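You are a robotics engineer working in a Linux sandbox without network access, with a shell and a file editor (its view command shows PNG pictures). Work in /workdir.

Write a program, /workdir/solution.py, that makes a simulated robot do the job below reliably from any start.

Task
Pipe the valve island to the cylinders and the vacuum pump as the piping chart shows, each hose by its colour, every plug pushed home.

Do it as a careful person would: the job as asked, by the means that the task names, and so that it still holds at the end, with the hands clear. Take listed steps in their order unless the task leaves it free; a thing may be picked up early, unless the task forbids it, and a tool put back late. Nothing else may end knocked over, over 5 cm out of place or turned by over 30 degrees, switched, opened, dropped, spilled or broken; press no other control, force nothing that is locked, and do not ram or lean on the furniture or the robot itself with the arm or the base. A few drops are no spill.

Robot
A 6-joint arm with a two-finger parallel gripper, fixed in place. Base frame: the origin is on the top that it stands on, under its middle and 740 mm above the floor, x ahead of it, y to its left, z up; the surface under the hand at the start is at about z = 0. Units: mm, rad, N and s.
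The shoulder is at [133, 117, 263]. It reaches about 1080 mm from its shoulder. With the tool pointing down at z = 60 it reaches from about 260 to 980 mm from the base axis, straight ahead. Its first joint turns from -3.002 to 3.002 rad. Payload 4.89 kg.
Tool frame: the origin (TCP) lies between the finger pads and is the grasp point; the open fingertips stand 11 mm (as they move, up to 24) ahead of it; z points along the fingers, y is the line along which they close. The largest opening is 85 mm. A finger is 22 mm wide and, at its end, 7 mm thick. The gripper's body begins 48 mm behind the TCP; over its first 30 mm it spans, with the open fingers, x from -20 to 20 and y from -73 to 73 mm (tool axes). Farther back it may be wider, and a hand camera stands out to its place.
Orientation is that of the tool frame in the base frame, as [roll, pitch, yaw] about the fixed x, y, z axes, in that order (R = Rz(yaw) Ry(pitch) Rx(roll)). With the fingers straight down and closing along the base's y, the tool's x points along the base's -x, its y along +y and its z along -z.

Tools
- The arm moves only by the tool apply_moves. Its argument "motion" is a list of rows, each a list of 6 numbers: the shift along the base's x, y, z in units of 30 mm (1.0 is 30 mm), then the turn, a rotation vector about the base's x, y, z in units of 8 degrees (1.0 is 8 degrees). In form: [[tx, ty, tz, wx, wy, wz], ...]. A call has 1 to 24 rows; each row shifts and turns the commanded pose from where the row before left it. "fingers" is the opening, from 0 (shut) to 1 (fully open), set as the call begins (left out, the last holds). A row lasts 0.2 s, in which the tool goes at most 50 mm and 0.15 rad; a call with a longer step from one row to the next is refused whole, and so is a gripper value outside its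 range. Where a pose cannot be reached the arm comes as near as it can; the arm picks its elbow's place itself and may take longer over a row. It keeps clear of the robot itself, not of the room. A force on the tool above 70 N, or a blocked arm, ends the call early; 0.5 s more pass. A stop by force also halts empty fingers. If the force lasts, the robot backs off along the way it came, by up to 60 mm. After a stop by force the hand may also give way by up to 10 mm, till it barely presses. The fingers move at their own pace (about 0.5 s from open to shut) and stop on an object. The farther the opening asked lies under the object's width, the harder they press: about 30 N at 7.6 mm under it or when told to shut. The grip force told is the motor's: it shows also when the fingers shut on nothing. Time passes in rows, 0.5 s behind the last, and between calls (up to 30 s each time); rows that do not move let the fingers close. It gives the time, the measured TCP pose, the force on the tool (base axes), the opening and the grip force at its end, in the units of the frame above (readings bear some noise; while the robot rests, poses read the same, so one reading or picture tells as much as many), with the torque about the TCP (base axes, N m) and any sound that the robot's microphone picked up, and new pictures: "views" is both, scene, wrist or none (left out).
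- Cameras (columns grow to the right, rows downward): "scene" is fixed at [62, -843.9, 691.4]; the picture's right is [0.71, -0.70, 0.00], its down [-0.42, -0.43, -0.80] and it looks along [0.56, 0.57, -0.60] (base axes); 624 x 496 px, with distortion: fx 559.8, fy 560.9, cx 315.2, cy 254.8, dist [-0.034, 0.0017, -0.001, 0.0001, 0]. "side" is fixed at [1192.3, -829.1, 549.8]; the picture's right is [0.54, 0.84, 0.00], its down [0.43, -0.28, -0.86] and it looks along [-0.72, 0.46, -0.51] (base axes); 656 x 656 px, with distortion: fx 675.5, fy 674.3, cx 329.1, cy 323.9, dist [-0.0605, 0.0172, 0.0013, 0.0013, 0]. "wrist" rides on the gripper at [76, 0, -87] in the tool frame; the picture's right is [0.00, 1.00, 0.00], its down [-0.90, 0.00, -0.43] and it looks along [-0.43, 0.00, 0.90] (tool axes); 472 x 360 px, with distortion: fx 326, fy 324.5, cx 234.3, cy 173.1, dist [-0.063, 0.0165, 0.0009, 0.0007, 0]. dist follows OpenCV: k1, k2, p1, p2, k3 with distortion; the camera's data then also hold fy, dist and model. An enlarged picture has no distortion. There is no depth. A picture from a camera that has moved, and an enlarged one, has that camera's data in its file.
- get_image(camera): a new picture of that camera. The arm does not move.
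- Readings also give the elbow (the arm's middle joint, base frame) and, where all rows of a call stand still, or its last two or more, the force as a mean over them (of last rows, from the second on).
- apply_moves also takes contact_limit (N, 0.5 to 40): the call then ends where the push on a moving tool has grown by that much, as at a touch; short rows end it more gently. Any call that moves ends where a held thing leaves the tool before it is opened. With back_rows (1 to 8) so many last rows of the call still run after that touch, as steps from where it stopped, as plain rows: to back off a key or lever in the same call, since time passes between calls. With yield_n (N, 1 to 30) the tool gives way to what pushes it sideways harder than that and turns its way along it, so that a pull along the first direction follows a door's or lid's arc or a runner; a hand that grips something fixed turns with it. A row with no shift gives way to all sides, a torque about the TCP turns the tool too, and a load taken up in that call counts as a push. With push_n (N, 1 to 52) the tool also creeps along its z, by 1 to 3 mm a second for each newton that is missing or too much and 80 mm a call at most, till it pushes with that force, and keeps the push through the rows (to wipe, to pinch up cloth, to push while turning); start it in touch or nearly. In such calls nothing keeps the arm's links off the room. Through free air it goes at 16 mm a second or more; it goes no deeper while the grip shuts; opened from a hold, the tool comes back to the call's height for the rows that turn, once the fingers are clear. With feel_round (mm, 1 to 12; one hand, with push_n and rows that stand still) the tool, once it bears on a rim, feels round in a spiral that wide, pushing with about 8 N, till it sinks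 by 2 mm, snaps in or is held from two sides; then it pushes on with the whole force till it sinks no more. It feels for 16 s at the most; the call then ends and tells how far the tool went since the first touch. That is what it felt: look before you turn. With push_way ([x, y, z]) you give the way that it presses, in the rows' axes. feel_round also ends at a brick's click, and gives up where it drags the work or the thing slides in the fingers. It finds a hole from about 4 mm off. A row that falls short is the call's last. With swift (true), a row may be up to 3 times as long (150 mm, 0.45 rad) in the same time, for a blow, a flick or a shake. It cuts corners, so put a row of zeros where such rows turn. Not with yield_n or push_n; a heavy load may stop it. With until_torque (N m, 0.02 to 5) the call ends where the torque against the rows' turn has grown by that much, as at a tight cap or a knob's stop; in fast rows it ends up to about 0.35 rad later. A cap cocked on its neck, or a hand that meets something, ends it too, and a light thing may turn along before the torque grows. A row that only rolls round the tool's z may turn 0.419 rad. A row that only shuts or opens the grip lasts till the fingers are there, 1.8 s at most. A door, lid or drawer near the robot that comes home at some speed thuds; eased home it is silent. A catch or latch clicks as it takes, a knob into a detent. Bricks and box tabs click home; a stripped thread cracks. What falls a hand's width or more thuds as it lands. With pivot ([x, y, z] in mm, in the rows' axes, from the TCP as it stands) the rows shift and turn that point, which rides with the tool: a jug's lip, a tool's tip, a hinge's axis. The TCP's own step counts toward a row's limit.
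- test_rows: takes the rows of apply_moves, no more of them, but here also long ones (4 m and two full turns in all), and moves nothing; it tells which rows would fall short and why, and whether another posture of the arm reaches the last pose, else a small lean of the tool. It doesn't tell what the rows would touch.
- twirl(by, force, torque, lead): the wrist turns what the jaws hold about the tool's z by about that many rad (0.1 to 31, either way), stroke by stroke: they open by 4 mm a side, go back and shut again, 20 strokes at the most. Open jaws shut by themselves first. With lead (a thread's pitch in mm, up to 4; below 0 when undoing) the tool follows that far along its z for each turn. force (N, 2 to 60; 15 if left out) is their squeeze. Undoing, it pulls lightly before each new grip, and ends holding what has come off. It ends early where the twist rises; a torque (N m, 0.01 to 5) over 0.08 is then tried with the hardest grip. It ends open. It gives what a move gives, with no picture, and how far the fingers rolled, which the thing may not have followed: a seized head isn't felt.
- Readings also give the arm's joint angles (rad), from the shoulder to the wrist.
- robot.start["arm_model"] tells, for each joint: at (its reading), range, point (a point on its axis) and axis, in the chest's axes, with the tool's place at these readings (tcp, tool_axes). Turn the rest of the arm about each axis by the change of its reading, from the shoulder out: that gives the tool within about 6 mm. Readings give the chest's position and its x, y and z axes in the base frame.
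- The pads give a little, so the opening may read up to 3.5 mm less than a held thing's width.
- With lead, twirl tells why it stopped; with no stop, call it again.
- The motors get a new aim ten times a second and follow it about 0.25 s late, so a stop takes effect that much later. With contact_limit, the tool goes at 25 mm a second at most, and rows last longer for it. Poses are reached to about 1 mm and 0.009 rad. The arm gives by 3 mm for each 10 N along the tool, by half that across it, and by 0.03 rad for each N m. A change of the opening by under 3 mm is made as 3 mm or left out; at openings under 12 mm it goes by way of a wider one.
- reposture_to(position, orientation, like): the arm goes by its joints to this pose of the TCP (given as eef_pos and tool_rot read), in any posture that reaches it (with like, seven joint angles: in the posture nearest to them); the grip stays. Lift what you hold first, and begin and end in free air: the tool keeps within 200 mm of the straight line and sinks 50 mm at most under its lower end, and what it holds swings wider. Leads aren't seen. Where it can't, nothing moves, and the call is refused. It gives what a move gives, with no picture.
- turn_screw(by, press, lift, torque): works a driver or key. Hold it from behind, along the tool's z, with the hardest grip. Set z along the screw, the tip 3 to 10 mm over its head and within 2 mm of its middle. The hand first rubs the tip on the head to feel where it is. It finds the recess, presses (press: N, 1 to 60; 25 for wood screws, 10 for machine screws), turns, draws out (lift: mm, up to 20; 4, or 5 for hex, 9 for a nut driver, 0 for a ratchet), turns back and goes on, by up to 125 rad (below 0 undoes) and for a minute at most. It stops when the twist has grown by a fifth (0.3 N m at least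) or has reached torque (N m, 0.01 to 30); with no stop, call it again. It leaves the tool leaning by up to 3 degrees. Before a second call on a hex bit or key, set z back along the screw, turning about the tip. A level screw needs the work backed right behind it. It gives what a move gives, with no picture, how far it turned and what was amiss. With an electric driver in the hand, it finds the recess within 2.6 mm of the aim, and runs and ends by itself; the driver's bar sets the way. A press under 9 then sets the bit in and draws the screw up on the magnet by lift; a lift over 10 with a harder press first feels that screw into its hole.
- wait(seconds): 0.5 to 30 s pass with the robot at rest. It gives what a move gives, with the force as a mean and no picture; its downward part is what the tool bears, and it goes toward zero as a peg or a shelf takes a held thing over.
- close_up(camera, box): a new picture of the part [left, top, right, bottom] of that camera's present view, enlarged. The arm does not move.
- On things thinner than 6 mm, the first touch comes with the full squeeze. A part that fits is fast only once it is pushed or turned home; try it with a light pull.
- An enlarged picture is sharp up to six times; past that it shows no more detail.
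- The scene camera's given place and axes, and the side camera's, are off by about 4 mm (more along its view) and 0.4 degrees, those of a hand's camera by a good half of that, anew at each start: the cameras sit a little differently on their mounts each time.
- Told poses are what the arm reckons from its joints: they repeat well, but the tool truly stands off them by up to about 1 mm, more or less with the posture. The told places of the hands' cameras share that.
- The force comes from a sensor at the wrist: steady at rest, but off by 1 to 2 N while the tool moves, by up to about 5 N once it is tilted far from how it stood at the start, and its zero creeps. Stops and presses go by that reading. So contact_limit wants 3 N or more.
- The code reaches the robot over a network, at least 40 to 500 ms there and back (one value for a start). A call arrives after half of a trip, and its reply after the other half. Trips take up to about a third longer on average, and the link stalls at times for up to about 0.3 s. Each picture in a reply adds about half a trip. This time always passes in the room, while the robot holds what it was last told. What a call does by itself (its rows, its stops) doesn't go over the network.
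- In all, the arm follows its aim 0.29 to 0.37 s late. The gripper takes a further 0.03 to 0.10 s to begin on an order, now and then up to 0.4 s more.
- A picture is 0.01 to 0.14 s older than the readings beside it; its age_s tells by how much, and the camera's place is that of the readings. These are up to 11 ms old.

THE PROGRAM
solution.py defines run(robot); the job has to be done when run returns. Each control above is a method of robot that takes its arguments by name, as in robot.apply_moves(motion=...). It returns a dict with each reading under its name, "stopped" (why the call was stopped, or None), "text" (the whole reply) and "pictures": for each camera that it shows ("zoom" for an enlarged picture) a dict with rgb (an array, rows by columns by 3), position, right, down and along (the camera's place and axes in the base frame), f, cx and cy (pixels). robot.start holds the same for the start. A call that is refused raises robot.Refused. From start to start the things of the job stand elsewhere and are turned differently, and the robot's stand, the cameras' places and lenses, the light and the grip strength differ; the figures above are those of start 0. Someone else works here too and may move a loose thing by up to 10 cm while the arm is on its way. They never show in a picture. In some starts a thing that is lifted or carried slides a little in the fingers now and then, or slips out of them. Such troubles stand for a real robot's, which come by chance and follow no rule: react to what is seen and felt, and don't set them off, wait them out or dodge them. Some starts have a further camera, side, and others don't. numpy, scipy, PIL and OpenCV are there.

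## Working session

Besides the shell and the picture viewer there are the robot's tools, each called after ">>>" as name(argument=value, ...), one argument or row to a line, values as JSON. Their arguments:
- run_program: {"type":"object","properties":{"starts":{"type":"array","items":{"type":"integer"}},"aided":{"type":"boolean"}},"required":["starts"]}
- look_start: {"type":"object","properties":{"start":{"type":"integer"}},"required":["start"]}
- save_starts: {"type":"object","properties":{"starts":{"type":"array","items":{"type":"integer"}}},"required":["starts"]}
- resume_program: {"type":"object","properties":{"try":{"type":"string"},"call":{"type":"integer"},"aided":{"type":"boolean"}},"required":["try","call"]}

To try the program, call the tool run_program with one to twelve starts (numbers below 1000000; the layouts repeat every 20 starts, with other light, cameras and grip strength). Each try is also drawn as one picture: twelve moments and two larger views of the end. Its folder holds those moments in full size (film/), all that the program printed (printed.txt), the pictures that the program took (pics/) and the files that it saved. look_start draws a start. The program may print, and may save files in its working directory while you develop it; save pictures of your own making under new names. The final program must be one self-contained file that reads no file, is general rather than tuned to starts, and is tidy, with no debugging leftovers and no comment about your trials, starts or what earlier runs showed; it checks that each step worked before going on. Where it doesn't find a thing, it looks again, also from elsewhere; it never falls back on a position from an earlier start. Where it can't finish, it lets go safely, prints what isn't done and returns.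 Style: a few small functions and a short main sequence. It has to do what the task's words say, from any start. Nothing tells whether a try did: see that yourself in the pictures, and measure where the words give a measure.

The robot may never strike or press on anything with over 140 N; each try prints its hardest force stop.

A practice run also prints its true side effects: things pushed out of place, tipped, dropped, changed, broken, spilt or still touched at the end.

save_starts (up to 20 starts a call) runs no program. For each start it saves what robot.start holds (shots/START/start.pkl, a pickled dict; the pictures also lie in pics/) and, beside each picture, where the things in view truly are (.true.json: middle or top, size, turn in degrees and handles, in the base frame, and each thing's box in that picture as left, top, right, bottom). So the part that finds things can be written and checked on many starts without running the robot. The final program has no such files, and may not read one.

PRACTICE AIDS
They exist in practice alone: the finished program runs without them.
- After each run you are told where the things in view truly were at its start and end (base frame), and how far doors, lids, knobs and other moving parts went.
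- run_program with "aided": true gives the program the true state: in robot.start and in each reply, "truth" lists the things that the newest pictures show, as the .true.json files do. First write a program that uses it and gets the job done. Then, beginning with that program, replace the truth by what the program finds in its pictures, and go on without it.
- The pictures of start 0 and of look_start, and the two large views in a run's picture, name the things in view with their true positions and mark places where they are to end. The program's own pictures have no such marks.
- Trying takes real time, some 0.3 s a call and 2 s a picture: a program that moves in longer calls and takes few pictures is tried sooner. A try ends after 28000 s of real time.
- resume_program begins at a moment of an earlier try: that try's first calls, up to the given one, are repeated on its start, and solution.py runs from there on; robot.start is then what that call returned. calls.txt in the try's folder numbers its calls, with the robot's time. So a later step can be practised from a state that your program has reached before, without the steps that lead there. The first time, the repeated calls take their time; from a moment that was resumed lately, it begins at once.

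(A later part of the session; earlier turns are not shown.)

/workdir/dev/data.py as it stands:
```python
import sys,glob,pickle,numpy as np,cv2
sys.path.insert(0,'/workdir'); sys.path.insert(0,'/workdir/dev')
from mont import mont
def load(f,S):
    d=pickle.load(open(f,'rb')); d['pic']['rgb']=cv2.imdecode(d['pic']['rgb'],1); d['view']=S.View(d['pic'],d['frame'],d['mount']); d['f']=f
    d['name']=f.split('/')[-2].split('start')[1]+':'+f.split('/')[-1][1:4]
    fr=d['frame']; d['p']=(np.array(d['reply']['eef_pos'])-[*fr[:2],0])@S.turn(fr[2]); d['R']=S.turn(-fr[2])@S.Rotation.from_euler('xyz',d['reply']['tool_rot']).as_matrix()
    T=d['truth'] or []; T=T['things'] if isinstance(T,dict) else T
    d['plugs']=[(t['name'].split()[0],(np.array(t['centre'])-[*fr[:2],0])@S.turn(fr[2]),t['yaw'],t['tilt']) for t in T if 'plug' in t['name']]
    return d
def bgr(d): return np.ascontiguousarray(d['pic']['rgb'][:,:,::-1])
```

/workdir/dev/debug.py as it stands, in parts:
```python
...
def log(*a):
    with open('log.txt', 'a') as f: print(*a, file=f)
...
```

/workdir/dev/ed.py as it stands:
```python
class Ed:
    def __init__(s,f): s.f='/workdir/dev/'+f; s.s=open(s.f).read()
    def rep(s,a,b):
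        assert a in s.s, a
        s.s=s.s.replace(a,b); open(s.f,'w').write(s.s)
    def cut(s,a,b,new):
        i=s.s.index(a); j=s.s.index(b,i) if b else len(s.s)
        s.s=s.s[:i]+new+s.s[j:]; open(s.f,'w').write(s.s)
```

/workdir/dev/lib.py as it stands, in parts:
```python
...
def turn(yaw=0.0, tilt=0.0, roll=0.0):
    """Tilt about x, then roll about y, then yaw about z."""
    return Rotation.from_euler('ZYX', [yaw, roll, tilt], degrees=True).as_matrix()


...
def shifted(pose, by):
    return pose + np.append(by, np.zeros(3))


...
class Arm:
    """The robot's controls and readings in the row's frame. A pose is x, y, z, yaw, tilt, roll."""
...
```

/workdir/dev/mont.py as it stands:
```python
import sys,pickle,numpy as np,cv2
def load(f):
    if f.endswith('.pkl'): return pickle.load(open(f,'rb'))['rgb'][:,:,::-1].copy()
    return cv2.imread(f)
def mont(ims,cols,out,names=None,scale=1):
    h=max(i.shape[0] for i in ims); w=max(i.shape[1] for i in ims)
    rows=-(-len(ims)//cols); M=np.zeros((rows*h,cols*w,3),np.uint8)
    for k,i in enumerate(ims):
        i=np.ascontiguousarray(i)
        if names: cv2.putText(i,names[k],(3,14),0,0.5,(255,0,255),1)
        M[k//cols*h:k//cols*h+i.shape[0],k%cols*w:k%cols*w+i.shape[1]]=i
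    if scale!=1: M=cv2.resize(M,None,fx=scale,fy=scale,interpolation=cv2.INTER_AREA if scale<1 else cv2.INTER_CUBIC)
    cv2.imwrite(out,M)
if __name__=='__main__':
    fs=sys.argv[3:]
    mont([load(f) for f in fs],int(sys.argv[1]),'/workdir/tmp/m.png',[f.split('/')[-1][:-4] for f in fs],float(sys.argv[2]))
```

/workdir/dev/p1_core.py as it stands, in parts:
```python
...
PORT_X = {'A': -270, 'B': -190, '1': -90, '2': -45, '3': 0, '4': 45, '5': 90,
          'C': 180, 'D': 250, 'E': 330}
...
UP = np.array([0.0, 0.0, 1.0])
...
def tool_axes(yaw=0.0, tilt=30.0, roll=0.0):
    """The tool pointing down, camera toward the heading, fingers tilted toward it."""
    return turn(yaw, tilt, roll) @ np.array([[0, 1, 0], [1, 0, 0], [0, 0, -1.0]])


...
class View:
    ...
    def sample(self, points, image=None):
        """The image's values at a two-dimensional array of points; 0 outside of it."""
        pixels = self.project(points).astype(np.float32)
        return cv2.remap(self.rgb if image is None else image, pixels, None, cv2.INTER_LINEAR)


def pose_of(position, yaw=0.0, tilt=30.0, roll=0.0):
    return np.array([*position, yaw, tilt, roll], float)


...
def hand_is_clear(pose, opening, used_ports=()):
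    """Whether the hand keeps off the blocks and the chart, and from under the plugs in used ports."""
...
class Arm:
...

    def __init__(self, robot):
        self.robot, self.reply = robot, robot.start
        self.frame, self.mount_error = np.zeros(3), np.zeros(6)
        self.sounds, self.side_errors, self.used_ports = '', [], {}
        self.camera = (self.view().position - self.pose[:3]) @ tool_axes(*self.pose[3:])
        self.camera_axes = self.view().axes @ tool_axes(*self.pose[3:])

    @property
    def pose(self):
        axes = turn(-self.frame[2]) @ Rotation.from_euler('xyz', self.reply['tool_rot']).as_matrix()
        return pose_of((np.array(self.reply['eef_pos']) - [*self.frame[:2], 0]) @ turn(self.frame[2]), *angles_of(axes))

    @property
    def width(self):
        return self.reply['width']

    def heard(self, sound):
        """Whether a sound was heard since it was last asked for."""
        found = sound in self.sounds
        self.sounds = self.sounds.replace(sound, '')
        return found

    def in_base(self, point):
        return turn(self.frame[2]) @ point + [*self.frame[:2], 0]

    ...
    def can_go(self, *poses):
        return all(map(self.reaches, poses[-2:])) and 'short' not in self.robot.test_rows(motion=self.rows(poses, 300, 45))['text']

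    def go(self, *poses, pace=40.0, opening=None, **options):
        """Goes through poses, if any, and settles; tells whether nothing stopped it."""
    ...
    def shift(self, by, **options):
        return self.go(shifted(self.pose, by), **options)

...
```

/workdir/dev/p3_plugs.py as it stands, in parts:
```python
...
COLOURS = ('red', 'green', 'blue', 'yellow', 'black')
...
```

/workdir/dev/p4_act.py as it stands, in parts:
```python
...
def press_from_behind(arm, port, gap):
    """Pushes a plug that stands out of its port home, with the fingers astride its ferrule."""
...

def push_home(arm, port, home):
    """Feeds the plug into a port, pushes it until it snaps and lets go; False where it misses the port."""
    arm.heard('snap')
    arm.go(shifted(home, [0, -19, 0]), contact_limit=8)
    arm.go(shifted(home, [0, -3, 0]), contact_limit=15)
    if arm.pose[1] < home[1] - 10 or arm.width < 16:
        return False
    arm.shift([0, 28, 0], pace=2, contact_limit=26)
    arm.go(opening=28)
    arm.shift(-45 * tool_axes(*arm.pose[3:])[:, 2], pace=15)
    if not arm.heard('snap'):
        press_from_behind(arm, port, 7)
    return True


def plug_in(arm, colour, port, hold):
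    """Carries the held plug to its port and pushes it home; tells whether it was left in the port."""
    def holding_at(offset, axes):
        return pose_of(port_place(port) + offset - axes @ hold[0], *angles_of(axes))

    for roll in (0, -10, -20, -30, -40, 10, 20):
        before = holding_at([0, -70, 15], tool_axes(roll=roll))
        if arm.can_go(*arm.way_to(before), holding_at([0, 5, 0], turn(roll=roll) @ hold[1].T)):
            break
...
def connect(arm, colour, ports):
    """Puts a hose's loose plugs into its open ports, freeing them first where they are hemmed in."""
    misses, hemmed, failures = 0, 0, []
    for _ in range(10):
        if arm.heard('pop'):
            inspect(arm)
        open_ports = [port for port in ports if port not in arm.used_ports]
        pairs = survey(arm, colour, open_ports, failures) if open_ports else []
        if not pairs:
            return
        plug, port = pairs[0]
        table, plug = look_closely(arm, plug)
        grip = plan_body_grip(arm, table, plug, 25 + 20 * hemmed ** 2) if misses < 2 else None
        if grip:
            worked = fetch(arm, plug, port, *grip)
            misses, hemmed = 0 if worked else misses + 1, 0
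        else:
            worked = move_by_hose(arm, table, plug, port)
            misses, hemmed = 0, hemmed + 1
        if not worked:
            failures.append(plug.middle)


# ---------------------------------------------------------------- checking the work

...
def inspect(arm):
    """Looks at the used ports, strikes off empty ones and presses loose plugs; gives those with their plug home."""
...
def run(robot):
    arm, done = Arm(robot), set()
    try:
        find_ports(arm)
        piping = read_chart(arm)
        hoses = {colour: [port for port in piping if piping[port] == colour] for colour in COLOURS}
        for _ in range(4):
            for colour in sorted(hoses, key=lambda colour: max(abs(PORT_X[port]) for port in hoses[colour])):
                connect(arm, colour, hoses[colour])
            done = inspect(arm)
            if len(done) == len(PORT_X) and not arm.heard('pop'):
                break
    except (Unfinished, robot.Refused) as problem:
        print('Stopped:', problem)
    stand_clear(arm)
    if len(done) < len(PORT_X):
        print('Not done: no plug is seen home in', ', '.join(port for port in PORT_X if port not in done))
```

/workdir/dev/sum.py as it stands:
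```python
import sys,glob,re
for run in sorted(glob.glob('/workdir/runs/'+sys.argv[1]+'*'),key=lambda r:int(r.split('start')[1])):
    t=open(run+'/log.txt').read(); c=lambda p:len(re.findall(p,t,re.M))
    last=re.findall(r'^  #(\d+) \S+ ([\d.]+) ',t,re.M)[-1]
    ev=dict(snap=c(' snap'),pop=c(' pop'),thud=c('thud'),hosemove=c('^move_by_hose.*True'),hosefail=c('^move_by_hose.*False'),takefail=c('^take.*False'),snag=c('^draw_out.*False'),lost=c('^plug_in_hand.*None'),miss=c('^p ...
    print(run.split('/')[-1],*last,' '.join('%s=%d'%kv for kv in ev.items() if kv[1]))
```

>>> run_program(
  starts=[60,70,77,74,78,66,75,63],
)

```text
start 60: the program ran to its end; ended at 517 s after 233 calls; force stops 0; side effects: none; picture: runs/012_start60/film.png
truly, at the start (base frame, mm): blue air hose middle [348.0, -387.0, 4.0]; blue hose plug middle [249.0, -314.0, 9.0], turned 34.0 degrees; blue hose plug middle [316.0, -269.0, 9.0], turned 34.0 degrees; red air hose middle [463.0, -373.0, 4.0]; red hose plug middle [401.0, -267.0, 9.0], turned 11.0 degrees; red hose plug middle [480.0, -252.0, 9.0], turned 11.0 degrees; green air hose middle [583.0, -399.0, 4.0]; green hose plug middle [545.0, -283.0, 9.0], turned -1.0 degrees; green hose plug middle [625.0, -284.0, 9.0], turned -1.0 degrees; yellow air hose middle [766.0, -417.0, 4.0]; yellow hose plug middle [683.0, -329.0, 9.0], turned 21.0 degrees; yellow hose plug middle [758.0, -292.0, 9.0], turned 23.0 degrees; black air hose middle [812.0, -469.0, 7.0]; black hose plug middle [869.0, -371.0, 10.0], turned -46.0 degrees; black hose plug middle [889.0, -380.0, 10.0], turned -25.0 degrees; piping chart middle [445.0, 38.0, 133.0], turned 4.0 degrees
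truly, at the end (base frame, mm): blue air hose middle [393.0, -305.0, 35.0]; blue hose plug middle [280.0, -202.0, 50.0], turned 1.0 degrees; blue hose plug middle [505.0, -202.0, 50.0], turned -1.0 degrees; red air hose middle [410.0, -314.0, 27.0]; red hose plug middle [360.0, -202.0, 50.0], turned 0.0 degrees; red hose plug middle [460.0, -202.0, 50.0], turned 0.0 degrees; green air hose middle [662.0, -313.0, 28.0]; green hose plug middle [595.0, -202.0, 50.0], turned 0.0 degrees; green hose plug middle [730.0, -202.0, 50.0], turned 0.0 degrees; yellow air hose middle [675.0, -299.0, 32.0]; yellow hose plug middle [550.0, -202.0, 50.0], turned 0.0 degrees; yellow hose plug middle [800.0, -202.0, 50.0], turned -1.0 degrees; black air hose middle [759.0, -303.0, 37.0]; black hose plug middle [640.0, -202.0, 50.0], turned 1.0 degrees; black hose plug middle [880.0, -202.0, 50.0], turned -1.0 degrees

start 70: the program ran to its end; ended at 667 s after 279 calls; force stops 0; side effects: none; picture: runs/012_start70/film.png
truly, at the start (base frame, mm): blue air hose middle [341.0, -399.0, 6.0]; blue hose plug middle [311.0, -275.0, 9.0], turned -4.0 degrees; blue hose plug middle [408.0, -295.0, 10.0], turned -13.0 degrees; red air hose middle [399.0, -297.0, 4.0]; red hose plug middle [357.0, -183.0, 9.0], turned 1.0 degrees; red hose plug middle [436.0, -181.0, 9.0], turned 2.0 degrees; green air hose middle [587.0, -354.0, 4.0]; green hose plug middle [547.0, -238.0, 9.0], turned 0.0 degrees; green hose plug middle [627.0, -238.0, 9.0], turned 0.0 degrees; yellow air hose middle [704.0, -425.0, 4.0]; yellow hose plug middle [649.0, -313.0, 10.0], turned 9.0 degrees; yellow hose plug middle [735.0, -306.0, 10.0], turned 4.0 degrees; black air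 hose middle [800.0, -317.0, 4.0]; black hose plug middle [828.0, -199.0, 9.0], turned -32.0 degrees; black hose plug middle [897.0, -239.0, 9.0], turned -33.0 degrees; piping chart middle [602.0, 99.0, 133.0], turned -4.0 degrees
truly, at the end (base frame, mm): blue air hose middle [391.0, -254.0, 34.0]; blue hose plug middle [280.0, -152.0, 50.0], turned 1.0 degrees; blue hose plug middle [505.0, -152.0, 50.0], turned 0.0 degrees; red air hose middle [410.0, -264.0, 27.0]; red hose plug middle [360.0, -152.0, 50.0], turned 0.0 degrees; red hose plug middle [460.0, -152.0, 50.0], turned 0.0 degrees; green air hose middle [662.0, -262.0, 27.0]; green hose plug middle [595.0, -152.0, 50.0], turned 0.0 degrees; green hose plug middle [730.0, -152.0, 50.0], turned 0.0 degrees; yellow air hose middle [676.0, -249.0, 32.0]; yellow hose plug middle [550.0, -152.0, 50.0], turned 1.0 degrees; yellow hose plug middle [800.0, -152.0, 50.0], turned 0.0 degrees; black air hose middle [759.0, -252.0, 36.0]; black hose plug middle [640.0, -152.0, 50.0], turned 0.0 degrees; black hose plug middle [880.0, -152.0, 50.0], turned 0.0 degrees; piping chart middle [602.0, 99.0, 133.0], turned -4.0 degrees

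start 77: the program ran to its end; ended at 506 s after 213 calls; force stops 0; side effects: none; picture: runs/012_start77/film.png
truly, at the start (base frame, mm): blue air hose middle [316.0, -542.0, 6.0]; blue hose plug middle [280.0, -427.0, 9.0], turned -2.0 degrees; blue hose plug middle [354.0, -425.0, 10.0], turned -1.0 degrees; red air hose middle [369.0, -457.0, 4.0]; red hose plug middle [322.0, -344.0, 9.0], turned 3.0 degrees; red hose plug middle [402.0, -340.0, 9.0], turned 4.0 degrees; green air hose middle [525.0, -511.0, 6.0]; green hose plug middle [449.0, -424.0, 10.0], turned 21.0 degrees; green hose plug middle [496.0, -393.0, 10.0], turned 31.0 degrees; yellow air hose middle [558.0, -573.0, 4.0]; yellow hose plug middle [505.0, -463.0, 9.0], turned 6.0 degrees; yellow hose plug middle [584.0, -453.0, 9.0], turned 7.0 degrees; black air hose middle [886.0, -519.0, 4.0]; black hose plug middle [807.0, -425.0, 9.0], turned 21.0 degrees; black hose plug middle [881.0, -396.0, 9.0], turned 21.0 degrees; piping chart middle [497.0, -24.0, 133.0], turned 0.0 degrees
truly, at the end (base frame, mm): blue air hose middle [342.0, -405.0, 34.0]; blue hose plug middle [230.0, -302.0, 50.0], turned 1.0 degrees; blue hose plug middle [455.0, -302.0, 50.0], turned -1.0 degrees; red air hose middle [359.0, -414.0, 27.0]; red hose plug middle [310.0, -302.0, 50.0], turned 0.0 degrees; red hose plug middle [410.0, -302.0, 50.0], turned 0.0 degrees; green air hose middle [614.0, -413.0, 28.0]; green hose plug middle [545.0, -302.0, 50.0], turned 1.0 degrees; green hose plug middle [680.0, -302.0, 50.0], turned 0.0 degrees; yellow air hose middle [624.0, -400.0, 33.0]; yellow hose plug middle [501.0, -302.0, 50.0], turned 2.0 degrees; yellow hose plug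 middle [750.0, -302.0, 50.0], turned -1.0 degrees; black air hose middle [710.0, -402.0, 36.0]; black hose plug middle [590.0, -302.0, 50.0], turned 0.0 degrees; black hose plug middle [830.0, -302.0, 50.0], turned 0.0 degrees

start 74: the program ran to its end; ended at 412 s after 201 calls; force stops 0; side effects: none; picture: runs/012_start74/film.png
truly, at the start (base frame, mm): blue air hose middle [210.0, -520.0, 4.0]; blue hose plug middle [220.0, -398.0, 9.0], turned -24.0 degrees; blue hose plug middle [293.0, -430.0, 9.0], turned -24.0 degrees; red air hose middle [333.0, -469.0, 4.0]; red hose plug middle [365.0, -350.0, 9.0], turned -35.0 degrees; red hose plug middle [430.0, -396.0, 9.0], turned -35.0 degrees; green air hose middle [536.0, -471.0, 4.0]; green hose plug middle [552.0, -349.0, 9.0], turned -27.0 degrees; green hose plug middle [624.0, -385.0, 9.0], turned -27.0 degrees; yellow air hose middle [751.0, -462.0, 4.0]; yellow hose plug middle [701.0, -350.0, 9.0], turned 5.0 degrees; yellow hose plug middle [780.0, -343.0, 9.0], turned 5.0 degrees; black air hose middle [852.0, -477.0, 4.0]; black hose plug middle [861.0, -355.0, 9.0], turned -23.0 degrees; black hose plug middle [935.0, -386.0, 9.0], turned -23.0 degrees
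truly, at the end (base frame, mm): blue air hose middle [394.0, -405.0, 35.0]; blue hose plug middle [280.0, -302.0, 50.0], turned 1.0 degrees; blue hose plug middle [505.0, -302.0, 50.0], turned -1.0 degrees; red air hose middle [413.0, -414.0, 27.0]; red hose plug middle [360.0, -302.0, 50.0], turned 0.0 degrees; red hose plug middle [460.0, -302.0, 50.0], turned 0.0 degrees; green air hose middle [662.0, -413.0, 28.0]; green hose plug middle [595.0, -302.0, 50.0], turned 0.0 degrees; green hose plug middle [730.0, -302.0, 50.0], turned 0.0 degrees; yellow air hose middle [675.0, -399.0, 32.0]; yellow hose plug middle [550.0, -302.0, 50.0], turned 0.0 degrees; yellow hose plug middle [800.0, -302.0, 50.0], turned -1.0 degrees; black air hose middle [760.0, -403.0, 38.0]; black hose plug middle [640.0, -302.0, 50.0], turned 1.0 degrees; black hose plug middle [880.0, -302.0, 50.0], turned -1.0 degrees; piping chart middle [618.0, -40.0, 133.0], turned 0.0 degrees

start 78: the program ran to its end; ended at 422 s after 198 calls; force stops 0; side effects: none; picture: runs/012_start78/film.png
truly, at the start (base frame, mm): blue air hose middle [239.0, -392.0, 4.0]; blue hose plug middle [173.0, -288.0, 9.0], turned 13.0 degrees; blue hose plug middle [251.0, -270.0, 9.0], turned 13.0 degrees; red air hose middle [428.0, -446.0, 4.0]; red hose plug middle [352.0, -351.0, 9.0], turned 19.0 degrees; red hose plug middle [428.0, -324.0, 10.0], turned 20.0 degrees; green air hose middle [474.0, -385.0, 6.0]; green hose plug middle [483.0, -264.0, 9.0], turned -22.0 degrees; green hose plug middle [544.0, -287.0, 9.0], turned -17.0 degrees; yellow air hose middle [633.0, -405.0, 4.0]; yellow hose plug middle [637.0, -283.0, 9.0], turned -21.0 degrees; yellow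 hose plug middle [712.0, -311.0, 9.0], turned -21.0 degrees; black air hose middle [768.0, -438.0, 4.0]; black hose plug middle [777.0, -316.0, 9.0], turned -23.0 degrees; black hose plug middle [851.0, -348.0, 9.0], turned -23.0 degrees
truly, at the end (base frame, mm): blue air hose middle [343.0, -304.0, 30.0]; blue hose plug middle [230.0, -202.0, 50.0], turned 1.0 degrees; blue hose plug middle [455.0, -202.0, 50.0], turned -1.0 degrees; red air hose middle [359.0, -315.0, 32.0]; red hose plug middle [310.0, -202.0, 50.0], turned 0.0 degrees; red hose plug middle [410.0, -202.0, 50.0], turned 0.0 degrees; green air hose middle [612.0, -313.0, 27.0]; green hose plug middle [545.0, -202.0, 50.0], turned 0.0 degrees; green hose plug middle [680.0, -202.0, 50.0], turned -1.0 degrees; yellow air hose middle [626.0, -300.0, 32.0]; yellow hose plug middle [500.0, -202.0, 50.0], turned 2.0 degrees; yellow hose plug middle [750.0, -202.0, 50.0], turned -1.0 degrees; black air hose middle [709.0, -303.0, 37.0]; black hose plug middle [590.0, -202.0, 50.0], turned 1.0 degrees; black hose plug middle [830.0, -202.0, 50.0], turned -1.0 degrees; piping chart middle [589.0, 56.0, 133.0], turned -8.0 degrees

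start 66: the program ran to its end; ended at 551 s after 222 calls; force stops 0; side effects: none; picture: runs/012_start66/film.png
truly, at the start (base frame, mm): blue air hose middle [-3.0, -490.0, 4.0]; blue hose plug middle [28.0, -371.0, 9.0], turned -34.0 degrees; blue hose plug middle [95.0, -416.0, 9.0], turned -34.0 degrees; red air hose middle [322.0, -533.0, 4.0]; red hose plug middle [245.0, -438.0, 9.0], turned 20.0 degrees; red hose plug middle [320.0, -411.0, 9.0], turned 20.0 degrees; green air hose middle [383.0, -459.0, 4.0]; green hose plug middle [334.0, -338.0, 9.0], turned -12.0 degrees; green hose plug middle [412.0, -354.0, 9.0], turned -12.0 degrees; yellow air hose middle [541.0, -493.0, 4.0]; yellow hose plug middle [539.0, -371.0, 9.0], turned -18.0 degrees; yellow hose plug middle [615.0, -396.0, 9.0], turned -18.0 degrees; black air hose middle [741.0, -475.0, 4.0]; black hose plug middle [684.0, -367.0, 9.0], turned 9.0 degrees; black hose plug middle [763.0, -354.0, 9.0], turned 9.0 degrees
truly, at the end (base frame, mm): blue air hose middle [244.0, -403.0, 30.0]; blue hose plug middle [130.0, -302.0, 50.0], turned 1.0 degrees; blue hose plug middle [355.0, -302.0, 50.0], turned -1.0 degrees; red air hose middle [259.0, -415.0, 32.0]; red hose plug middle [210.0, -302.0, 50.0], turned 0.0 degrees; red hose plug middle [310.0, -302.0, 50.0], turned 0.0 degrees; green air hose middle [534.0, -409.0, 30.0]; green hose plug middle [445.0, -302.0, 50.0], turned 0.0 degrees; green hose plug middle [580.0, -302.0, 50.0], turned -1.0 degrees; yellow air hose middle [526.0, -400.0, 34.0]; yellow hose plug middle [400.0, -302.0, 50.0], turned 0.0 degrees; yellow hose plug middle [650.0, -302.0, 50.0], turned -1.0 degrees; black air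 hose middle [609.0, -403.0, 37.0]; black hose plug middle [490.0, -302.0, 50.0], turned 0.0 degrees; black hose plug middle [730.0, -302.0, 50.0], turned -1.0 degrees; piping chart middle [520.0, -40.0, 133.0], turned 3.0 degrees

start 75: the program ran to its end; ended at 546 s after 234 calls; force stops 0; side effects: none; picture: runs/012_start75/film.png
truly, at the start (base frame, mm): blue air hose middle [340.0, -362.0, 4.0]; blue hose plug middle [247.0, -290.0, 9.0], turned 31.0 degrees; blue hose plug middle [309.0, -239.0, 9.0], turned 30.0 degrees; red air hose middle [405.0, -379.0, 7.0]; red hose plug middle [361.0, -264.0, 10.0], turned 4.0 degrees; red hose plug middle [442.0, -263.0, 10.0], turned 1.0 degrees; green air hose middle [489.0, -315.0, 4.0]; green hose plug middle [463.0, -192.0, 9.0], turned -10.0 degrees; green hose plug middle [542.0, -207.0, 9.0], turned -11.0 degrees; yellow air hose middle [677.0, -329.0, 4.0]; yellow hose plug middle [713.0, -213.0, 9.0], turned -37.0 degrees; yellow hose plug middle [778.0, -260.0, 9.0], turned -37.0 degrees; black air hose middle [882.0, -394.0, 4.0]; black hose plug middle [849.0, -276.0, 9.0], turned -3.0 degrees; black hose plug middle [929.0, -281.0, 9.0], turned -3.0 degrees
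truly, at the end (base frame, mm): blue air hose middle [393.0, -254.0, 34.0]; blue hose plug middle [280.0, -152.0, 50.0], turned 0.0 degrees; blue hose plug middle [505.0, -152.0, 50.0], turned 0.0 degrees; red air hose middle [410.0, -264.0, 27.0]; red hose plug middle [360.0, -152.0, 50.0], turned 1.0 degrees; red hose plug middle [460.0, -152.0, 50.0], turned 0.0 degrees; green air hose middle [668.0, -262.0, 27.0]; green hose plug middle [595.0, -152.0, 50.0], turned 0.0 degrees; green hose plug middle [730.0, -152.0, 50.0], turned 0.0 degrees; yellow air hose middle [675.0, -249.0, 32.0]; yellow hose plug middle [550.0, -152.0, 50.0], turned 0.0 degrees; yellow hose plug middle [800.0, -152.0, 50.0], turned -1.0 degrees; black air hose middle [759.0, -252.0, 36.0]; black hose plug middle [640.0, -152.0, 50.0], turned 0.0 degrees; black hose plug middle [880.0, -152.0, 50.0], turned 0.0 degrees; piping chart middle [678.0, 106.0, 133.0], turned -4.0 degrees

start 63: the program ran to its end; ended at 530 s after 242 calls; force stops 0; side effects: none; picture: runs/012_start63/film.png
truly, at the start (base frame, mm): blue air hose middle [259.0, -566.0, 4.0]; blue hose plug middle [204.0, -456.0, 9.0], turned 8.0 degrees; blue hose plug middle [283.0, -446.0, 9.0], turned 8.0 degrees; red air hose middle [406.0, -455.0, 4.0]; red hose plug middle [374.0, -337.0, 9.0], turned -4.0 degrees; red hose plug middle [453.0, -342.0, 9.0], turned -4.0 degrees; green air hose middle [558.0, -464.0, 4.0]; green hose plug middle [515.0, -349.0, 9.0], turned 1.0 degrees; green hose plug middle [596.0, -347.0, 9.0], turned 1.0 degrees; yellow air hose middle [661.0, -521.0, 5.0]; yellow hose plug middle [575.0, -435.0, 10.0], turned 26.0 degrees; yellow hose plug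 middle [643.0, -400.0, 9.0], turned 27.0 degrees; black air hose middle [770.0, -540.0, 4.0]; black hose plug middle [711.0, -432.0, 9.0], turned 10.0 degrees; black hose plug middle [790.0, -419.0, 9.0], turned 10.0 degrees
truly, at the end (base frame, mm): blue air hose middle [393.0, -405.0, 35.0]; blue hose plug middle [280.0, -302.0, 50.0], turned 1.0 degrees; blue hose plug middle [505.0, -302.0, 50.0], turned -1.0 degrees; red air hose middle [409.0, -414.0, 28.0]; red hose plug middle [360.0, -302.0, 50.0], turned 0.0 degrees; red hose plug middle [460.0, -302.0, 50.0], turned 0.0 degrees; green air hose middle [664.0, -413.0, 27.0]; green hose plug middle [595.0, -302.0, 50.0], turned 0.0 degrees; green hose plug middle [730.0, -302.0, 49.0], turned 0.0 degrees; yellow air hose middle [673.0, -400.0, 31.0]; yellow hose plug middle [551.0, -302.0, 50.0], turned 2.0 degrees; yellow hose plug middle [799.0, -302.0, 50.0], turned -2.0 degrees; black air hose middle [760.0, -402.0, 36.0]; black hose plug middle [640.0, -301.0, 50.0], turned 0.0 degrees; black hose plug middle [880.0, -302.0, 50.0], turned 0.0 degrees; piping chart middle [596.0, -30.0, 133.0], turned -5.0 degrees
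```

```bash
cd /workdir && python dev/sum.py 012
```

```text
012_start60 233 516.4 snap=10 hosemove=1 insp=1
012_start63 242 529.4 snap=10 hosemove=2 press=1 insp=1
012_start66 222 551.2 snap=10 hosemove=1 insp=1
012_start70 279 666.5 snap=10 hosemove=4 press=3 insp=1
012_start74 201 412.5 snap=10 insp=1
012_start75 234 546.0 snap=10 hosemove=1 press=3 insp=1
012_start77 213 505.6 snap=10 hosemove=1 insp=1
012_start78 198 422.4 snap=10 insp=1
```

```bash
cd /workdir/dev; sh ev.sh 012_start70 | grep -B4 -A2 hosemove | cut -c1-90; cat > fault.py <<'EOF'


# ---- practice only: lets go of plugs on the way and offsets grips, to exercise the recovery
import random
_rng = random.Random(); _budget = [4]
_go = Arm.go
def _faulty_go(self, *poses, **k):
    who = traceback.extract_stack()[-2].name
    if who == 'plug_in' and len(poses) == 3 and _budget[0] and _rng.random() < 0.35:
        _budget[0] -= 1; t = _rng.choice([0.3, 0.6, 0.9, 1.0]); log('FAULT drop', t)
        _go(self, poses[0], poses[0] + t * (poses[1] - poses[0]), contact_limit=9)
        _go(self, opening=30); _go(self, opening=0)
        return False
    return _go(self, *poses, **k)
Arm.go = _faulty_go
_fetch = fetch
def fetch(arm, plug, port, grip, opening):
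    if _rng.random() < 0.3:
        by = turn(plug.yaw) @ [0, _rng.uniform(-7, 7), _rng.uniform(0, 5)]; log('FAULT slide', by @ turn(plug.yaw))
        plug, grip = plug._replace(middle=plug.middle + by), shifted(grip, by)
    return _fetch(arm, plug, port, grip, opening)
EOF
cat > build.sh <<'EOF'
cd /workdir/dev; cat p1_core.py p2_row.py p3_plugs.py p4_act.py > lib.py
case "$1" in final) cp lib.py ../solution.py;; fault) cat lib.py debug.py fault.py > ../solution.py;; *) cat lib.py debug.py > ../solution.py;; esac
cd ..; python -c "import solution" && wc -l solution.py
EOF
sed -i "s/ev=dict(/ev=dict(drop=c('FAULT drop'),slide=c('FAULT slide'),/" sum.py; sh build.sh fault
```

```text
#105 look ((yellow [ 78 -171 9] 59.94 0.93 1.08 0.00))
#105    grip None
#105    hosegrip ([ 153 -212 25 59 10 0 ] 59.94 [0 0 0])
#116 put_down ([ 175 -153 28 50 10 0 ]) -> None
#116    hosemove True
#120 look ((yellow [106 -99 9] 49.97 0.97 0.73 0.00))
#120    grip ([ 115 -106 26 50 30 0 ] 29)
--
#138 look ((blue [-149 -149 9] -16.24 0.98 0.62 0.00))
#138    grip None
#138    hosegrip ([-165 -212 25 -10 10 0 ] -10.24 [0 0 0])
#149 put_down ([ -65 -223 28 -10 10 0 ]) -> None
#149    hosemove True
#153 look ((blue [ -51 -157] -16.19 0.98 1.83 0.00))
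#153    grip ([ -54 -168 26 -16 30 0 ] 29)
--
#171 look ((blue [-217 -138] 58.86 0.96 1.47 0.00))
#171    grip None
#171    hosegrip ([-109 -210 25 52 10 0 ] 52.86 [0 0 0])
#182 put_down ([-152 -237 28 44 10 0 ]) -> None
#182    hosemove True
#186 look ((blue [-209 -147 9] 57.91 0.96 -4.98 0.00))
#186    grip None
#186    hosegrip ([-113 -211 25 45 10 0 ] 45.91 [0 0 0])
#197 put_down ([-163 -226 28 38 10 0 ]) -> None
#197    hosemove True
#201 look ((blue [-215 -156] 60.81 0.98 -2.62 0.00))
#201    grip ([-205 -161 26 60 30 0 ] 29)
963 solution.py
```

>>> run_program(
  starts=[81,82,84,89,91,99],
  aided=true,
)

```text
start 81: the program ran to its end; ended at 566 s after 272 calls; force stops 0; side effects: none; picture: runs/013_start81/film.png
truly, at the start (base frame, mm): blue air hose middle [189.0, -409.0, 4.0]; blue hose plug middle [212.0, -289.0, 9.0], turned -30.0 degrees; blue hose plug middle [281.0, -329.0, 9.0], turned -30.0 degrees; red air hose middle [343.0, -362.0, 4.0]; red hose plug middle [311.0, -244.0, 9.0], turned -4.0 degrees; red hose plug middle [391.0, -249.0, 9.0], turned -4.0 degrees; green air hose middle [516.0, -389.0, 4.0]; green hose plug middle [521.0, -267.0, 9.0], turned -21.0 degrees; green hose plug middle [596.0, -296.0, 9.0], turned -21.0 degrees; yellow air hose middle [731.0, -398.0, 4.0]; yellow hose plug middle [682.0, -286.0, 9.0], turned 5.0 degrees; yellow hose plug middle [762.0, -279.0, 9.0], turned 5.0 degrees; black air hose middle [856.0, -373.0, 4.0]; black hose plug middle [821.0, -256.0, 9.0], turned -2.0 degrees; black hose plug middle [901.0, -259.0, 9.0], turned -2.0 degrees
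truly, at the end (base frame, mm): blue air hose middle [394.0, -305.0, 33.0]; blue hose plug middle [281.0, -203.0, 50.0], turned 2.0 degrees; blue hose plug middle [505.0, -202.0, 50.0], turned 0.0 degrees; red air hose middle [410.0, -315.0, 29.0]; red hose plug middle [360.0, -202.0, 50.0], turned 0.0 degrees; red hose plug middle [460.0, -202.0, 50.0], turned 0.0 degrees; green air hose middle [663.0, -313.0, 27.0]; green hose plug middle [595.0, -202.0, 50.0], turned 0.0 degrees; green hose plug middle [730.0, -202.0, 50.0], turned 0.0 degrees; yellow air hose middle [675.0, -301.0, 31.0]; yellow hose plug middle [550.0, -203.0, 50.0], turned 1.0 degrees; yellow hose plug middle [799.0, -202.0, 49.0], turned -2.0 degrees; black air hose middle [759.0, -303.0, 37.0]; black hose plug middle [640.0, -202.0, 50.0], turned 0.0 degrees; black hose plug middle [880.0, -202.0, 50.0], turned 0.0 degrees

start 82: the program ran to its end; ended at 765 s after 298 calls; force stops 0; side effects: none; picture: runs/013_start82/film.png
truly, at the start (base frame, mm): blue air hose middle [233.0, -487.0, 4.0]; blue hose plug middle [135.0, -414.0, 9.0], turned 34.0 degrees; blue hose plug middle [201.0, -369.0, 9.0], turned 34.0 degrees; red air hose middle [361.0, -456.0, 4.0]; red hose plug middle [298.0, -351.0, 9.0], turned 12.0 degrees; red hose plug middle [376.0, -335.0, 9.0], turned 12.0 degrees; green air hose middle [480.0, -479.0, 4.0]; green hose plug middle [450.0, -360.0, 9.0], turned -5.0 degrees; green hose plug middle [530.0, -367.0, 9.0], turned -5.0 degrees; yellow air hose middle [662.0, -513.0, 4.0]; yellow hose plug middle [585.0, -417.0, 9.0], turned 20.0 degrees; yellow hose plug middle [661.0, -390.0, 9.0], turned 20.0 degrees; black air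 hose middle [796.0, -572.0, 4.0]; black hose plug middle [735.0, -465.0, 9.0], turned 11.0 degrees; black hose plug middle [813.0, -451.0, 9.0], turned 11.0 degrees; piping chart middle [449.0, -24.0, 133.0], turned 3.0 degrees
truly, at the end (base frame, mm): blue air hose middle [294.0, -404.0, 32.0]; blue hose plug middle [180.0, -302.0, 50.0], turned 1.0 degrees; blue hose plug middle [405.0, -302.0, 50.0], turned -1.0 degrees; red air hose middle [307.0, -414.0, 28.0]; red hose plug middle [260.0, -302.0, 50.0], turned 0.0 degrees; red hose plug middle [360.0, -302.0, 50.0], turned 1.0 degrees; green air hose middle [563.0, -413.0, 26.0]; green hose plug middle [495.0, -302.0, 49.0], turned 0.0 degrees; green hose plug middle [630.0, -302.0, 50.0], turned 0.0 degrees; yellow air hose middle [576.0, -399.0, 31.0]; yellow hose plug middle [450.0, -302.0, 50.0], turned 1.0 degrees; yellow hose plug middle [700.0, -302.0, 50.0], turned -1.0 degrees; black air hose middle [659.0, -402.0, 35.0]; black hose plug middle [540.0, -302.0, 50.0], turned 0.0 degrees; black hose plug middle [780.0, -302.0, 50.0], turned -1.0 degrees; piping chart middle [483.0, -63.0, 133.0], turned 11.0 degrees

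start 84: the program ran to its end; ended at 510 s after 244 calls; force stops 0; side effects: none; picture: runs/013_start84/film.png
truly, at the start (base frame, mm): blue air hose middle [244.0, -497.0, 4.0]; blue hose plug middle [170.0, -399.0, 9.0], turned 18.0 degrees; blue hose plug middle [246.0, -375.0, 9.0], turned 18.0 degrees; red air hose middle [408.0, -482.0, 4.0]; red hose plug middle [340.0, -381.0, 9.0], turned 15.0 degrees; red hose plug middle [417.0, -360.0, 9.0], turned 15.0 degrees; green air hose middle [565.0, -457.0, 4.0]; green hose plug middle [504.0, -358.0, 9.0], turned 20.0 degrees; green hose plug middle [579.0, -331.0, 9.0], turned 19.0 degrees; yellow air hose middle [664.0, -508.0, 4.0]; yellow hose plug middle [601.0, -403.0, 9.0], turned 12.0 degrees; yellow hose plug middle [680.0, -387.0, 9.0], turned 12.0 degrees; black air hose middle [795.0, -429.0, 4.0]; black hose plug middle [774.0, -308.0, 9.0], turned -9.0 degrees; black hose plug middle [853.0, -321.0, 9.0], turned -9.0 degrees
truly, at the end (base frame, mm): blue air hose middle [343.0, -355.0, 35.0]; blue hose plug middle [230.0, -252.0, 50.0], turned 0.0 degrees; blue hose plug middle [455.0, -252.0, 50.0], turned -1.0 degrees; red air hose middle [359.0, -364.0, 27.0]; red hose plug middle [310.0, -252.0, 50.0], turned 0.0 degrees; red hose plug middle [410.0, -252.0, 50.0], turned 0.0 degrees; green air hose middle [601.0, -361.0, 27.0]; green hose plug middle [545.0, -252.0, 50.0], turned 0.0 degrees; green hose plug middle [680.0, -252.0, 50.0], turned 0.0 degrees; yellow air hose middle [625.0, -349.0, 32.0]; yellow hose plug middle [500.0, -252.0, 50.0], turned 1.0 degrees; yellow hose plug middle [750.0, -252.0, 50.0], turned -1.0 degrees; black air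 hose middle [710.0, -353.0, 36.0]; black hose plug middle [590.0, -252.0, 50.0], turned 1.0 degrees; black hose plug middle [830.0, -252.0, 50.0], turned -1.0 degrees; piping chart middle [484.0, 0.0, 133.0], turned -4.0 degrees

start 89: the program ran to its end; ended at 534 s after 254 calls; force stops 0; side effects: none; picture: runs/013_start89/film.png
truly, at the start (base frame, mm): blue air hose middle [341.0, -486.0, 4.0]; blue hose plug middle [270.0, -386.0, 9.0], turned 16.0 degrees; blue hose plug middle [347.0, -364.0, 9.0], turned 16.0 degrees; red air hose middle [568.0, -440.0, 4.0]; red hose plug middle [533.0, -325.0, 9.0], turned -2.0 degrees; red hose plug middle [613.0, -325.0, 9.0], turned -3.0 degrees; green air hose middle [587.0, -438.0, 6.0]; green hose plug middle [591.0, -317.0, 9.0], turned -20.0 degrees; green hose plug middle [650.0, -337.0, 9.0], turned -13.0 degrees; yellow air hose middle [762.0, -463.0, 4.0]; yellow hose plug middle [742.0, -346.0, 9.0], turned -11.0 degrees; yellow hose plug middle [821.0, -352.0, 9.0], turned -12.0 degrees; black air hose middle [868.0, -488.0, 4.0]; black hose plug middle [869.0, -362.0, 9.0], turned -17.0 degrees; black hose plug middle [941.0, -394.0, 9.0], turned -18.0 degrees; piping chart middle [461.0, 0.0, 133.0], turned 3.0 degrees
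truly, at the end (base frame, mm): blue air hose middle [443.0, -355.0, 35.0]; blue hose plug middle [330.0, -252.0, 50.0], turned 1.0 degrees; blue hose plug middle [555.0, -252.0, 50.0], turned -1.0 degrees; red air hose middle [460.0, -364.0, 27.0]; red hose plug middle [410.0, -252.0, 50.0], turned 0.0 degrees; red hose plug middle [510.0, -252.0, 50.0], turned 0.0 degrees; green air hose middle [712.0, -363.0, 28.0]; green hose plug middle [645.0, -252.0, 50.0], turned 0.0 degrees; green hose plug middle [780.0, -252.0, 50.0], turned -1.0 degrees; yellow air hose middle [726.0, -349.0, 33.0]; yellow hose plug middle [600.0, -252.0, 50.0], turned 0.0 degrees; yellow hose plug middle [850.0, -252.0, 50.0], turned 0.0 degrees; black air hose middle [810.0, -353.0, 38.0]; black hose plug middle [690.0, -252.0, 50.0], turned 0.0 degrees; black hose plug middle [930.0, -252.0, 50.0], turned 0.0 degrees

start 91: the program ran to its end; ended at 552 s after 269 calls; force stops 0; side effects: none; picture: runs/013_start91/film.png
truly, at the start (base frame, mm): blue air hose middle [234.0, -408.0, 4.0]; blue hose plug middle [156.0, -313.0, 9.0], turned 21.0 degrees; blue hose plug middle [231.0, -285.0, 9.0], turned 21.0 degrees; red air hose middle [349.0, -432.0, 4.0]; red hose plug middle [349.0, -310.0, 9.0], turned -19.0 degrees; red hose plug middle [425.0, -336.0, 9.0], turned -19.0 degrees; green air hose middle [462.0, -381.0, 4.0]; green hose plug middle [483.0, -258.0, 9.0], turned -31.0 degrees; green hose plug middle [552.0, -300.0, 9.0], turned -31.0 degrees; yellow air hose middle [745.0, -378.0, 4.0]; yellow hose plug middle [642.0, -314.0, 9.0], turned 38.0 degrees; yellow hose plug middle [703.0, -263.0, 9.0], turned 40.0 degrees; black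 air hose middle [808.0, -440.0, 7.0]; black hose plug middle [813.0, -320.0, 10.0], turned -20.0 degrees; black hose plug middle [875.0, -338.0, 10.0], turned -16.0 degrees
truly, at the end (base frame, mm): blue air hose middle [343.0, -305.0, 35.0]; blue hose plug middle [230.0, -202.0, 50.0], turned 0.0 degrees; blue hose plug middle [455.0, -202.0, 50.0], turned -1.0 degrees; red air hose middle [359.0, -314.0, 27.0]; red hose plug middle [310.0, -202.0, 50.0], turned 0.0 degrees; red hose plug middle [410.0, -202.0, 50.0], turned 0.0 degrees; green air hose middle [617.0, -313.0, 28.0]; green hose plug middle [545.0, -202.0, 50.0], turned 0.0 degrees; green hose plug middle [680.0, -202.0, 50.0], turned 0.0 degrees; yellow air hose middle [625.0, -300.0, 33.0]; yellow hose plug middle [500.0, -202.0, 50.0], turned 0.0 degrees; yellow hose plug middle [750.0, -202.0, 50.0], turned -1.0 degrees; black air hose middle [709.0, -303.0, 37.0]; black hose plug middle [590.0, -202.0, 50.0], turned 0.0 degrees; black hose plug middle [830.0, -202.0, 50.0], turned 0.0 degrees; piping chart middle [525.0, 50.0, 133.0], turned -5.0 degrees

start 99: the program ran to its end; ended at 487 s after 213 calls; force stops 0; side effects: none; picture: runs/013_start99/film.png
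truly, at the start (base frame, mm): blue air hose middle [276.0, -469.0, 4.0]; blue hose plug middle [248.0, -350.0, 9.0], turned -6.0 degrees; blue hose plug middle [328.0, -358.0, 9.0], turned -6.0 degrees; red air hose middle [451.0, -499.0, 4.0]; red hose plug middle [380.0, -399.0, 9.0], turned 16.0 degrees; red hose plug middle [457.0, -376.0, 9.0], turned 16.0 degrees; green air hose middle [610.0, -497.0, 6.0]; green hose plug middle [558.0, -383.0, 9.0], turned 7.0 degrees; green hose plug middle [641.0, -381.0, 9.0], turned 6.0 degrees; yellow air hose middle [695.0, -525.0, 6.0]; yellow hose plug middle [703.0, -408.0, 10.0], turned -25.0 degrees; yellow hose plug middle [778.0, -429.0, 10.0], turned -24.0 degrees; black air hose middle [918.0, -489.0, 4.0]; black hose plug middle [926.0, -367.0, 9.0], turned -23.0 degrees; black hose plug middle [1000.0, -398.0, 9.0], turned -23.0 degrees
truly, at the end (base frame, mm): blue air hose middle [443.0, -404.0, 30.0]; blue hose plug middle [330.0, -302.0, 50.0], turned 1.0 degrees; blue hose plug middle [555.0, -302.0, 50.0], turned -1.0 degrees; red air hose middle [460.0, -415.0, 31.0]; red hose plug middle [410.0, -302.0, 50.0], turned 0.0 degrees; red hose plug middle [510.0, -302.0, 50.0], turned 0.0 degrees; green air hose middle [712.0, -414.0, 29.0]; green hose plug middle [645.0, -302.0, 50.0], turned 0.0 degrees; green hose plug middle [780.0, -302.0, 50.0], turned -1.0 degrees; yellow air hose middle [723.0, -400.0, 34.0]; yellow hose plug middle [600.0, -302.0, 50.0], turned 1.0 degrees; yellow hose plug middle [849.0, -302.0, 50.0], turned -2.0 degrees; black air hose middle [809.0, -403.0, 38.0]; black hose plug middle [690.0, -302.0, 50.0], turned 0.0 degrees; black hose plug middle [930.0, -302.0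, 50.0], turned -1.0 degrees; piping chart middle [609.0, -40.0, 133.0], turned -6.0 degrees
```

```bash
cd /workdir && python dev/sum.py 013; cat runs/013*/printed.txt
```

```text
013_start81 272 566.3 drop=4 slide=6 snap=10 thud=1 hosemove=1 infail=4 insp=1
013_start82 298 765.0 drop=3 slide=5 snap=10 thud=1 hosemove=3 hosefail=1 takefail=1 infail=3 insp=1
013_start84 244 510.5 drop=3 slide=1 snap=10 infail=3 insp=1
013_start89 254 534.1 drop=4 slide=2 snap=10 infail=4 insp=1
013_start91 269 552.0 drop=4 slide=8 snap=10 thud=1 hosemove=1 infail=4 insp=1
013_start99 213 487.0 slide=4 snap=10 hosemove=1 insp=1
```

```bash
cd /workdir/dev && python - <<'EOF'
from data import *
last=None
for f in sorted(glob.glob('/workdir/runs/013_start81/v*wrist.pkl')):
    d=pickle.load(open(f,'rb')); T=d['truth'] or []; T=T['things'] if isinstance(T,dict) else T
    for t in T:
        if 'plug' in t['name'] and 47<t['centre'][2]<53 and t['centre'][1]>-210 and (abs(t['centre'][0]-280)<5 or abs(t['centre'][0]-550)<5):
            print(f[-14:-10],t['name'][:3],t['centre'],t['yaw'],t['tilt'],end=' | ')
EOF
echo; grep -B8 'push_home (. [A3] ' ../runs/013_start81/log.txt | cut -c1-150; grep gap_at ../runs/013_start81/log.txt | tr '\n' ' '
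```

```text
v152 yel [550.0, -203.0, 50.0] 1.0 90 | v154 yel [550.0, -203.0, 50.0] 1.0 90 | v162 yel [550.0, -203.0, 50.0] 1.0 90 | v170 yel [550.0, -203.0, 50.0] 1.0 90 | v172 yel [550.0, -203.0, 50.0] 1.0 90 | v184 yel [550.0, -203.0, 50.0] 1.0 90 | v186 yel [550.0, -203.0, 50.0] 1.0 90 | v199 yel [550.0, -203.0, 50.0] 1.0 90 | v201 yel [550.0, -203.0, 50.0] 1.0 90 | v213 yel [550.0, -203.0, 50.0] 1.0 90 | v215 yel [550.0, -203.0, 50.0] 1.0 90 | v223 yel [550.0, -203.0, 50.0] 1.0 90 | v231 blu [281.0, -203.0, 50.0] 2.0 89 | v231 yel [550.0, -203.0, 50.0] 1.0 90 | v233 blu [281.0, -203.0, 50.0] 2.0 89 | v233 yel [550.0, -203.0, 50.0] 1.0 90 | v241 blu [281.0, -203.0, 50.0] 2.0 89 | v241 yel [550.0, -203.0, 50.0] 1.0 90 | v249 blu [281.0, -203.0, 50.0] 2.0 89 | v249 yel [550.0, -203.0, 50.0] 1.0 90 | v251 blu [281.0, -203.0, 50.0] 2.0 89 | v251 yel [550.0, -203.0, 50.0] 1.0 90 | v259 blu [281.0, -203.0, 50.0] 2.0 89 | v259 yel [550.0, -203.0, 50.0] 1.0 90 | v267 blu [281.0, -203.0, 50.0] 2.0 89 | v267 yel [550.0, -203.0, 50.0] 1.0 90 | v269 blu [281.0, -203.0, 50.0] 2.0 89 | v269 yel [550.0, -203.0, 50.0] 1.0 90 | v271 blu [281.0, -203.0, 50.0] 2.0 89 | v271 yel [550.0, -203.0, 50.0] 1.0 90 | 
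  #144 plug_in/_faulty_go 287.9 [  0.6 -81.1  82.3  -0.   29.8   0.3] F [1.5, 0.0, -0.3] w 18.8   
fit_plug (. [  0.5 -70.2  65.8]) -> ([  0.5 -73.8  63.3] [-0.4 -0. ] 0.43)
plug_in_hand (. . yellow ([ 1.3 -0.  19.8] [..])) -> ([-3.1  0.  20.2] [..])
  #146 push_home/_faulty_go 291.3 [ -0.4 -40.9  69.4   0.2  29.2  -0.2] F [1.3, -0.5, -0.3] w 18.8   
  #147 push_home/_faulty_go 292.9 [ -0.1 -27.2  69.2   0.3  28.7  -0.2] F [-0.6, -7.3, -1.6] w 18.8   
  #148 push_home/_faulty_go 295.4 [  0.1 -22.   69.4   0.2  28.2  -0.1] F [0.6, -2.7, -1.6] w 18.8 stopped in row 10: the force on the tool snap 
  #149 push_home/_faulty_go 296.6 [  0.8 -22.1  69.    0.6  28.9  -0. ] F [-0.2, -3.0, 0.7] w 27.6   
  #150 push_home/_faulty_go 298.3 [  0.9 -42.9 107.8   0.7  29.    0.1] F [1.0, -0.2, -0.6] w 27.6   
push_home (. 3 [  0.  -21.6  69.1   0.4  29.1  -0. ]) -> True
--
  #223 plug_in/_faulty_go 459.9 [-270.5  -81.7   88.5   -0.    29.8    0.1] F [1.5, -0.1, 0.0] w 18.8   
fit_plug (. [-270.5  -70.4   65.4]) -> ([-270.7  -75.3   63.6] [ 1.  -1.2] 0.47)
plug_in_hand (. . blue ([-1.7 -0.  25.7] [..])) -> ([-6.8 -0.  24.8] [..])
  #225 push_home/_faulty_go 463.3 [-270.   -42.6   74.    -1.2   36.5    0.1] F [1.5, -0.8, 0.0] w 18.8   
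  #226 push_home/_faulty_go 464.9 [-269.9  -29.6   73.9   -0.6   36.4   -0.3] F [2.5, -6.9, -1.5] w 18.8   
  #227 push_home/_faulty_go 467.6 [-269.7  -24.    75.    -0.    35.2   -0.4] F [0.9, -2.6, -0.3] w 18.8 stopped in row 10: the force on the tool snap
  #228 push_home/_faulty_go 468.7 [-269.7  -24.    75.    -0.    35.2   -0.4] F [1.5, -1.1, -0.2] w 27.6   
  #229 push_home/_faulty_go 470.4 [-269.9  -49.4  112.6   -0.    35.2   -0.4] F [0.9, -0.2, -0.3] w 27.6   
push_home (. A [-270.2  -23.8   73.9   -1.    36.7    0. ]) -> True
gap_at (. A blue) -> 0.81 gap_at (. B red) -> -0.26 gap_at (. 1 red) -> -0.50 gap_at (. 2 blue) -> -0.91 gap_at (. 3 yellow) -> 0.25 gap_at (. 4 green) -> 0.17 gap_at (. 5 black) -> -0.37 gap_at (. C green) -> -1.16 gap_at (. D yellow) -> -0.14 gap_at (. E black) -> -0.74 
```

```bash
cd /workdir/dev && cat > /tmp/e.py <<'EOF'
import sys; sys.path.insert(0,'/workdir/dev')
from ed import Ed
e=Ed('p1_core.py')
e.cut('    def heard(self','    def in_base','''    @property
    def holds_plug(self):
        return 16.5 < self.width < 20.5

''')
e=Ed('p4_act.py')
e.cut('def push_home(','def plug_in(arm','''def push_home(arm, port, home):
    """Feeds the plug into a port, pushes it until it snaps and lets go; False where it misses the port."""
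    arm.go(shifted(home, [0, -19, 0]), contact_limit=8)
    arm.go(shifted(home, [0, -3, 0]), contact_limit=15)
    if arm.holds_plug:
        if arm.pose[1] < home[1] - 10:
            return False
        arm.shift([0, 28, 0], pace=2, contact_limit=26)
    arm.go(opening=28)
    arm.shift(-45 * tool_axes(*arm.pose[3:])[:, 2], pace=15)
    fingertips_in_the_way = not hand_is_clear(shifted(home, [0, 2.5, 0]), 19)
    if fingertips_in_the_way or 'snap' not in arm.sounds:
        press_from_behind(arm, port, 7)
    return True


''')
e.rep("or arm.width < 16:","or not arm.holds_plug:")
e.rep("""        if arm.heard('pop'):
            inspect(arm)
        open_ports""","""        arm.sounds = ''
        open_ports""")
e.rep("""            failures.append(plug.middle)
""","""            failures.append(plug.middle)
        if 'pop' in arm.sounds or (port in arm.used_ports and 'snap' not in arm.sounds):
            inspect(arm)
""")
e.rep("and not arm.heard('pop'):","and 'pop' not in arm.sounds:")
EOF
python /tmp/e.py; cp fault.py fault1.py; cat > fault.py <<'EOF'


# ---- practice only: leaves second plugs pointing away from the row, far out
import random
_rng = random.Random(); _todo = set(_rng.sample(COLOURS, 2))
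_plug_in = plug_in
def plug_in(arm, colour, port, hold):
    twin = [p for p, c in arm.used_ports.items() if c == colour]
    if twin and colour in _todo:
        _todo.remove(colour); s = np.sign(PORT_X[port] - PORT_X[twin[0]]); log('FAULT drop', colour)
        far = pose_of([PORT_X[twin[0]] + s * 130, -290, 90], -s * 100, 20)
        if arm.can_go(far):
            arm.go(far, contact_limit=6)
        arm.go(opening=40); arm.shift(50 * UP); arm.go(opening=0)
        return False
    return _plug_in(arm, colour, port, hold)
EOF
sh build.sh fault
```

```text
958 solution.py
```

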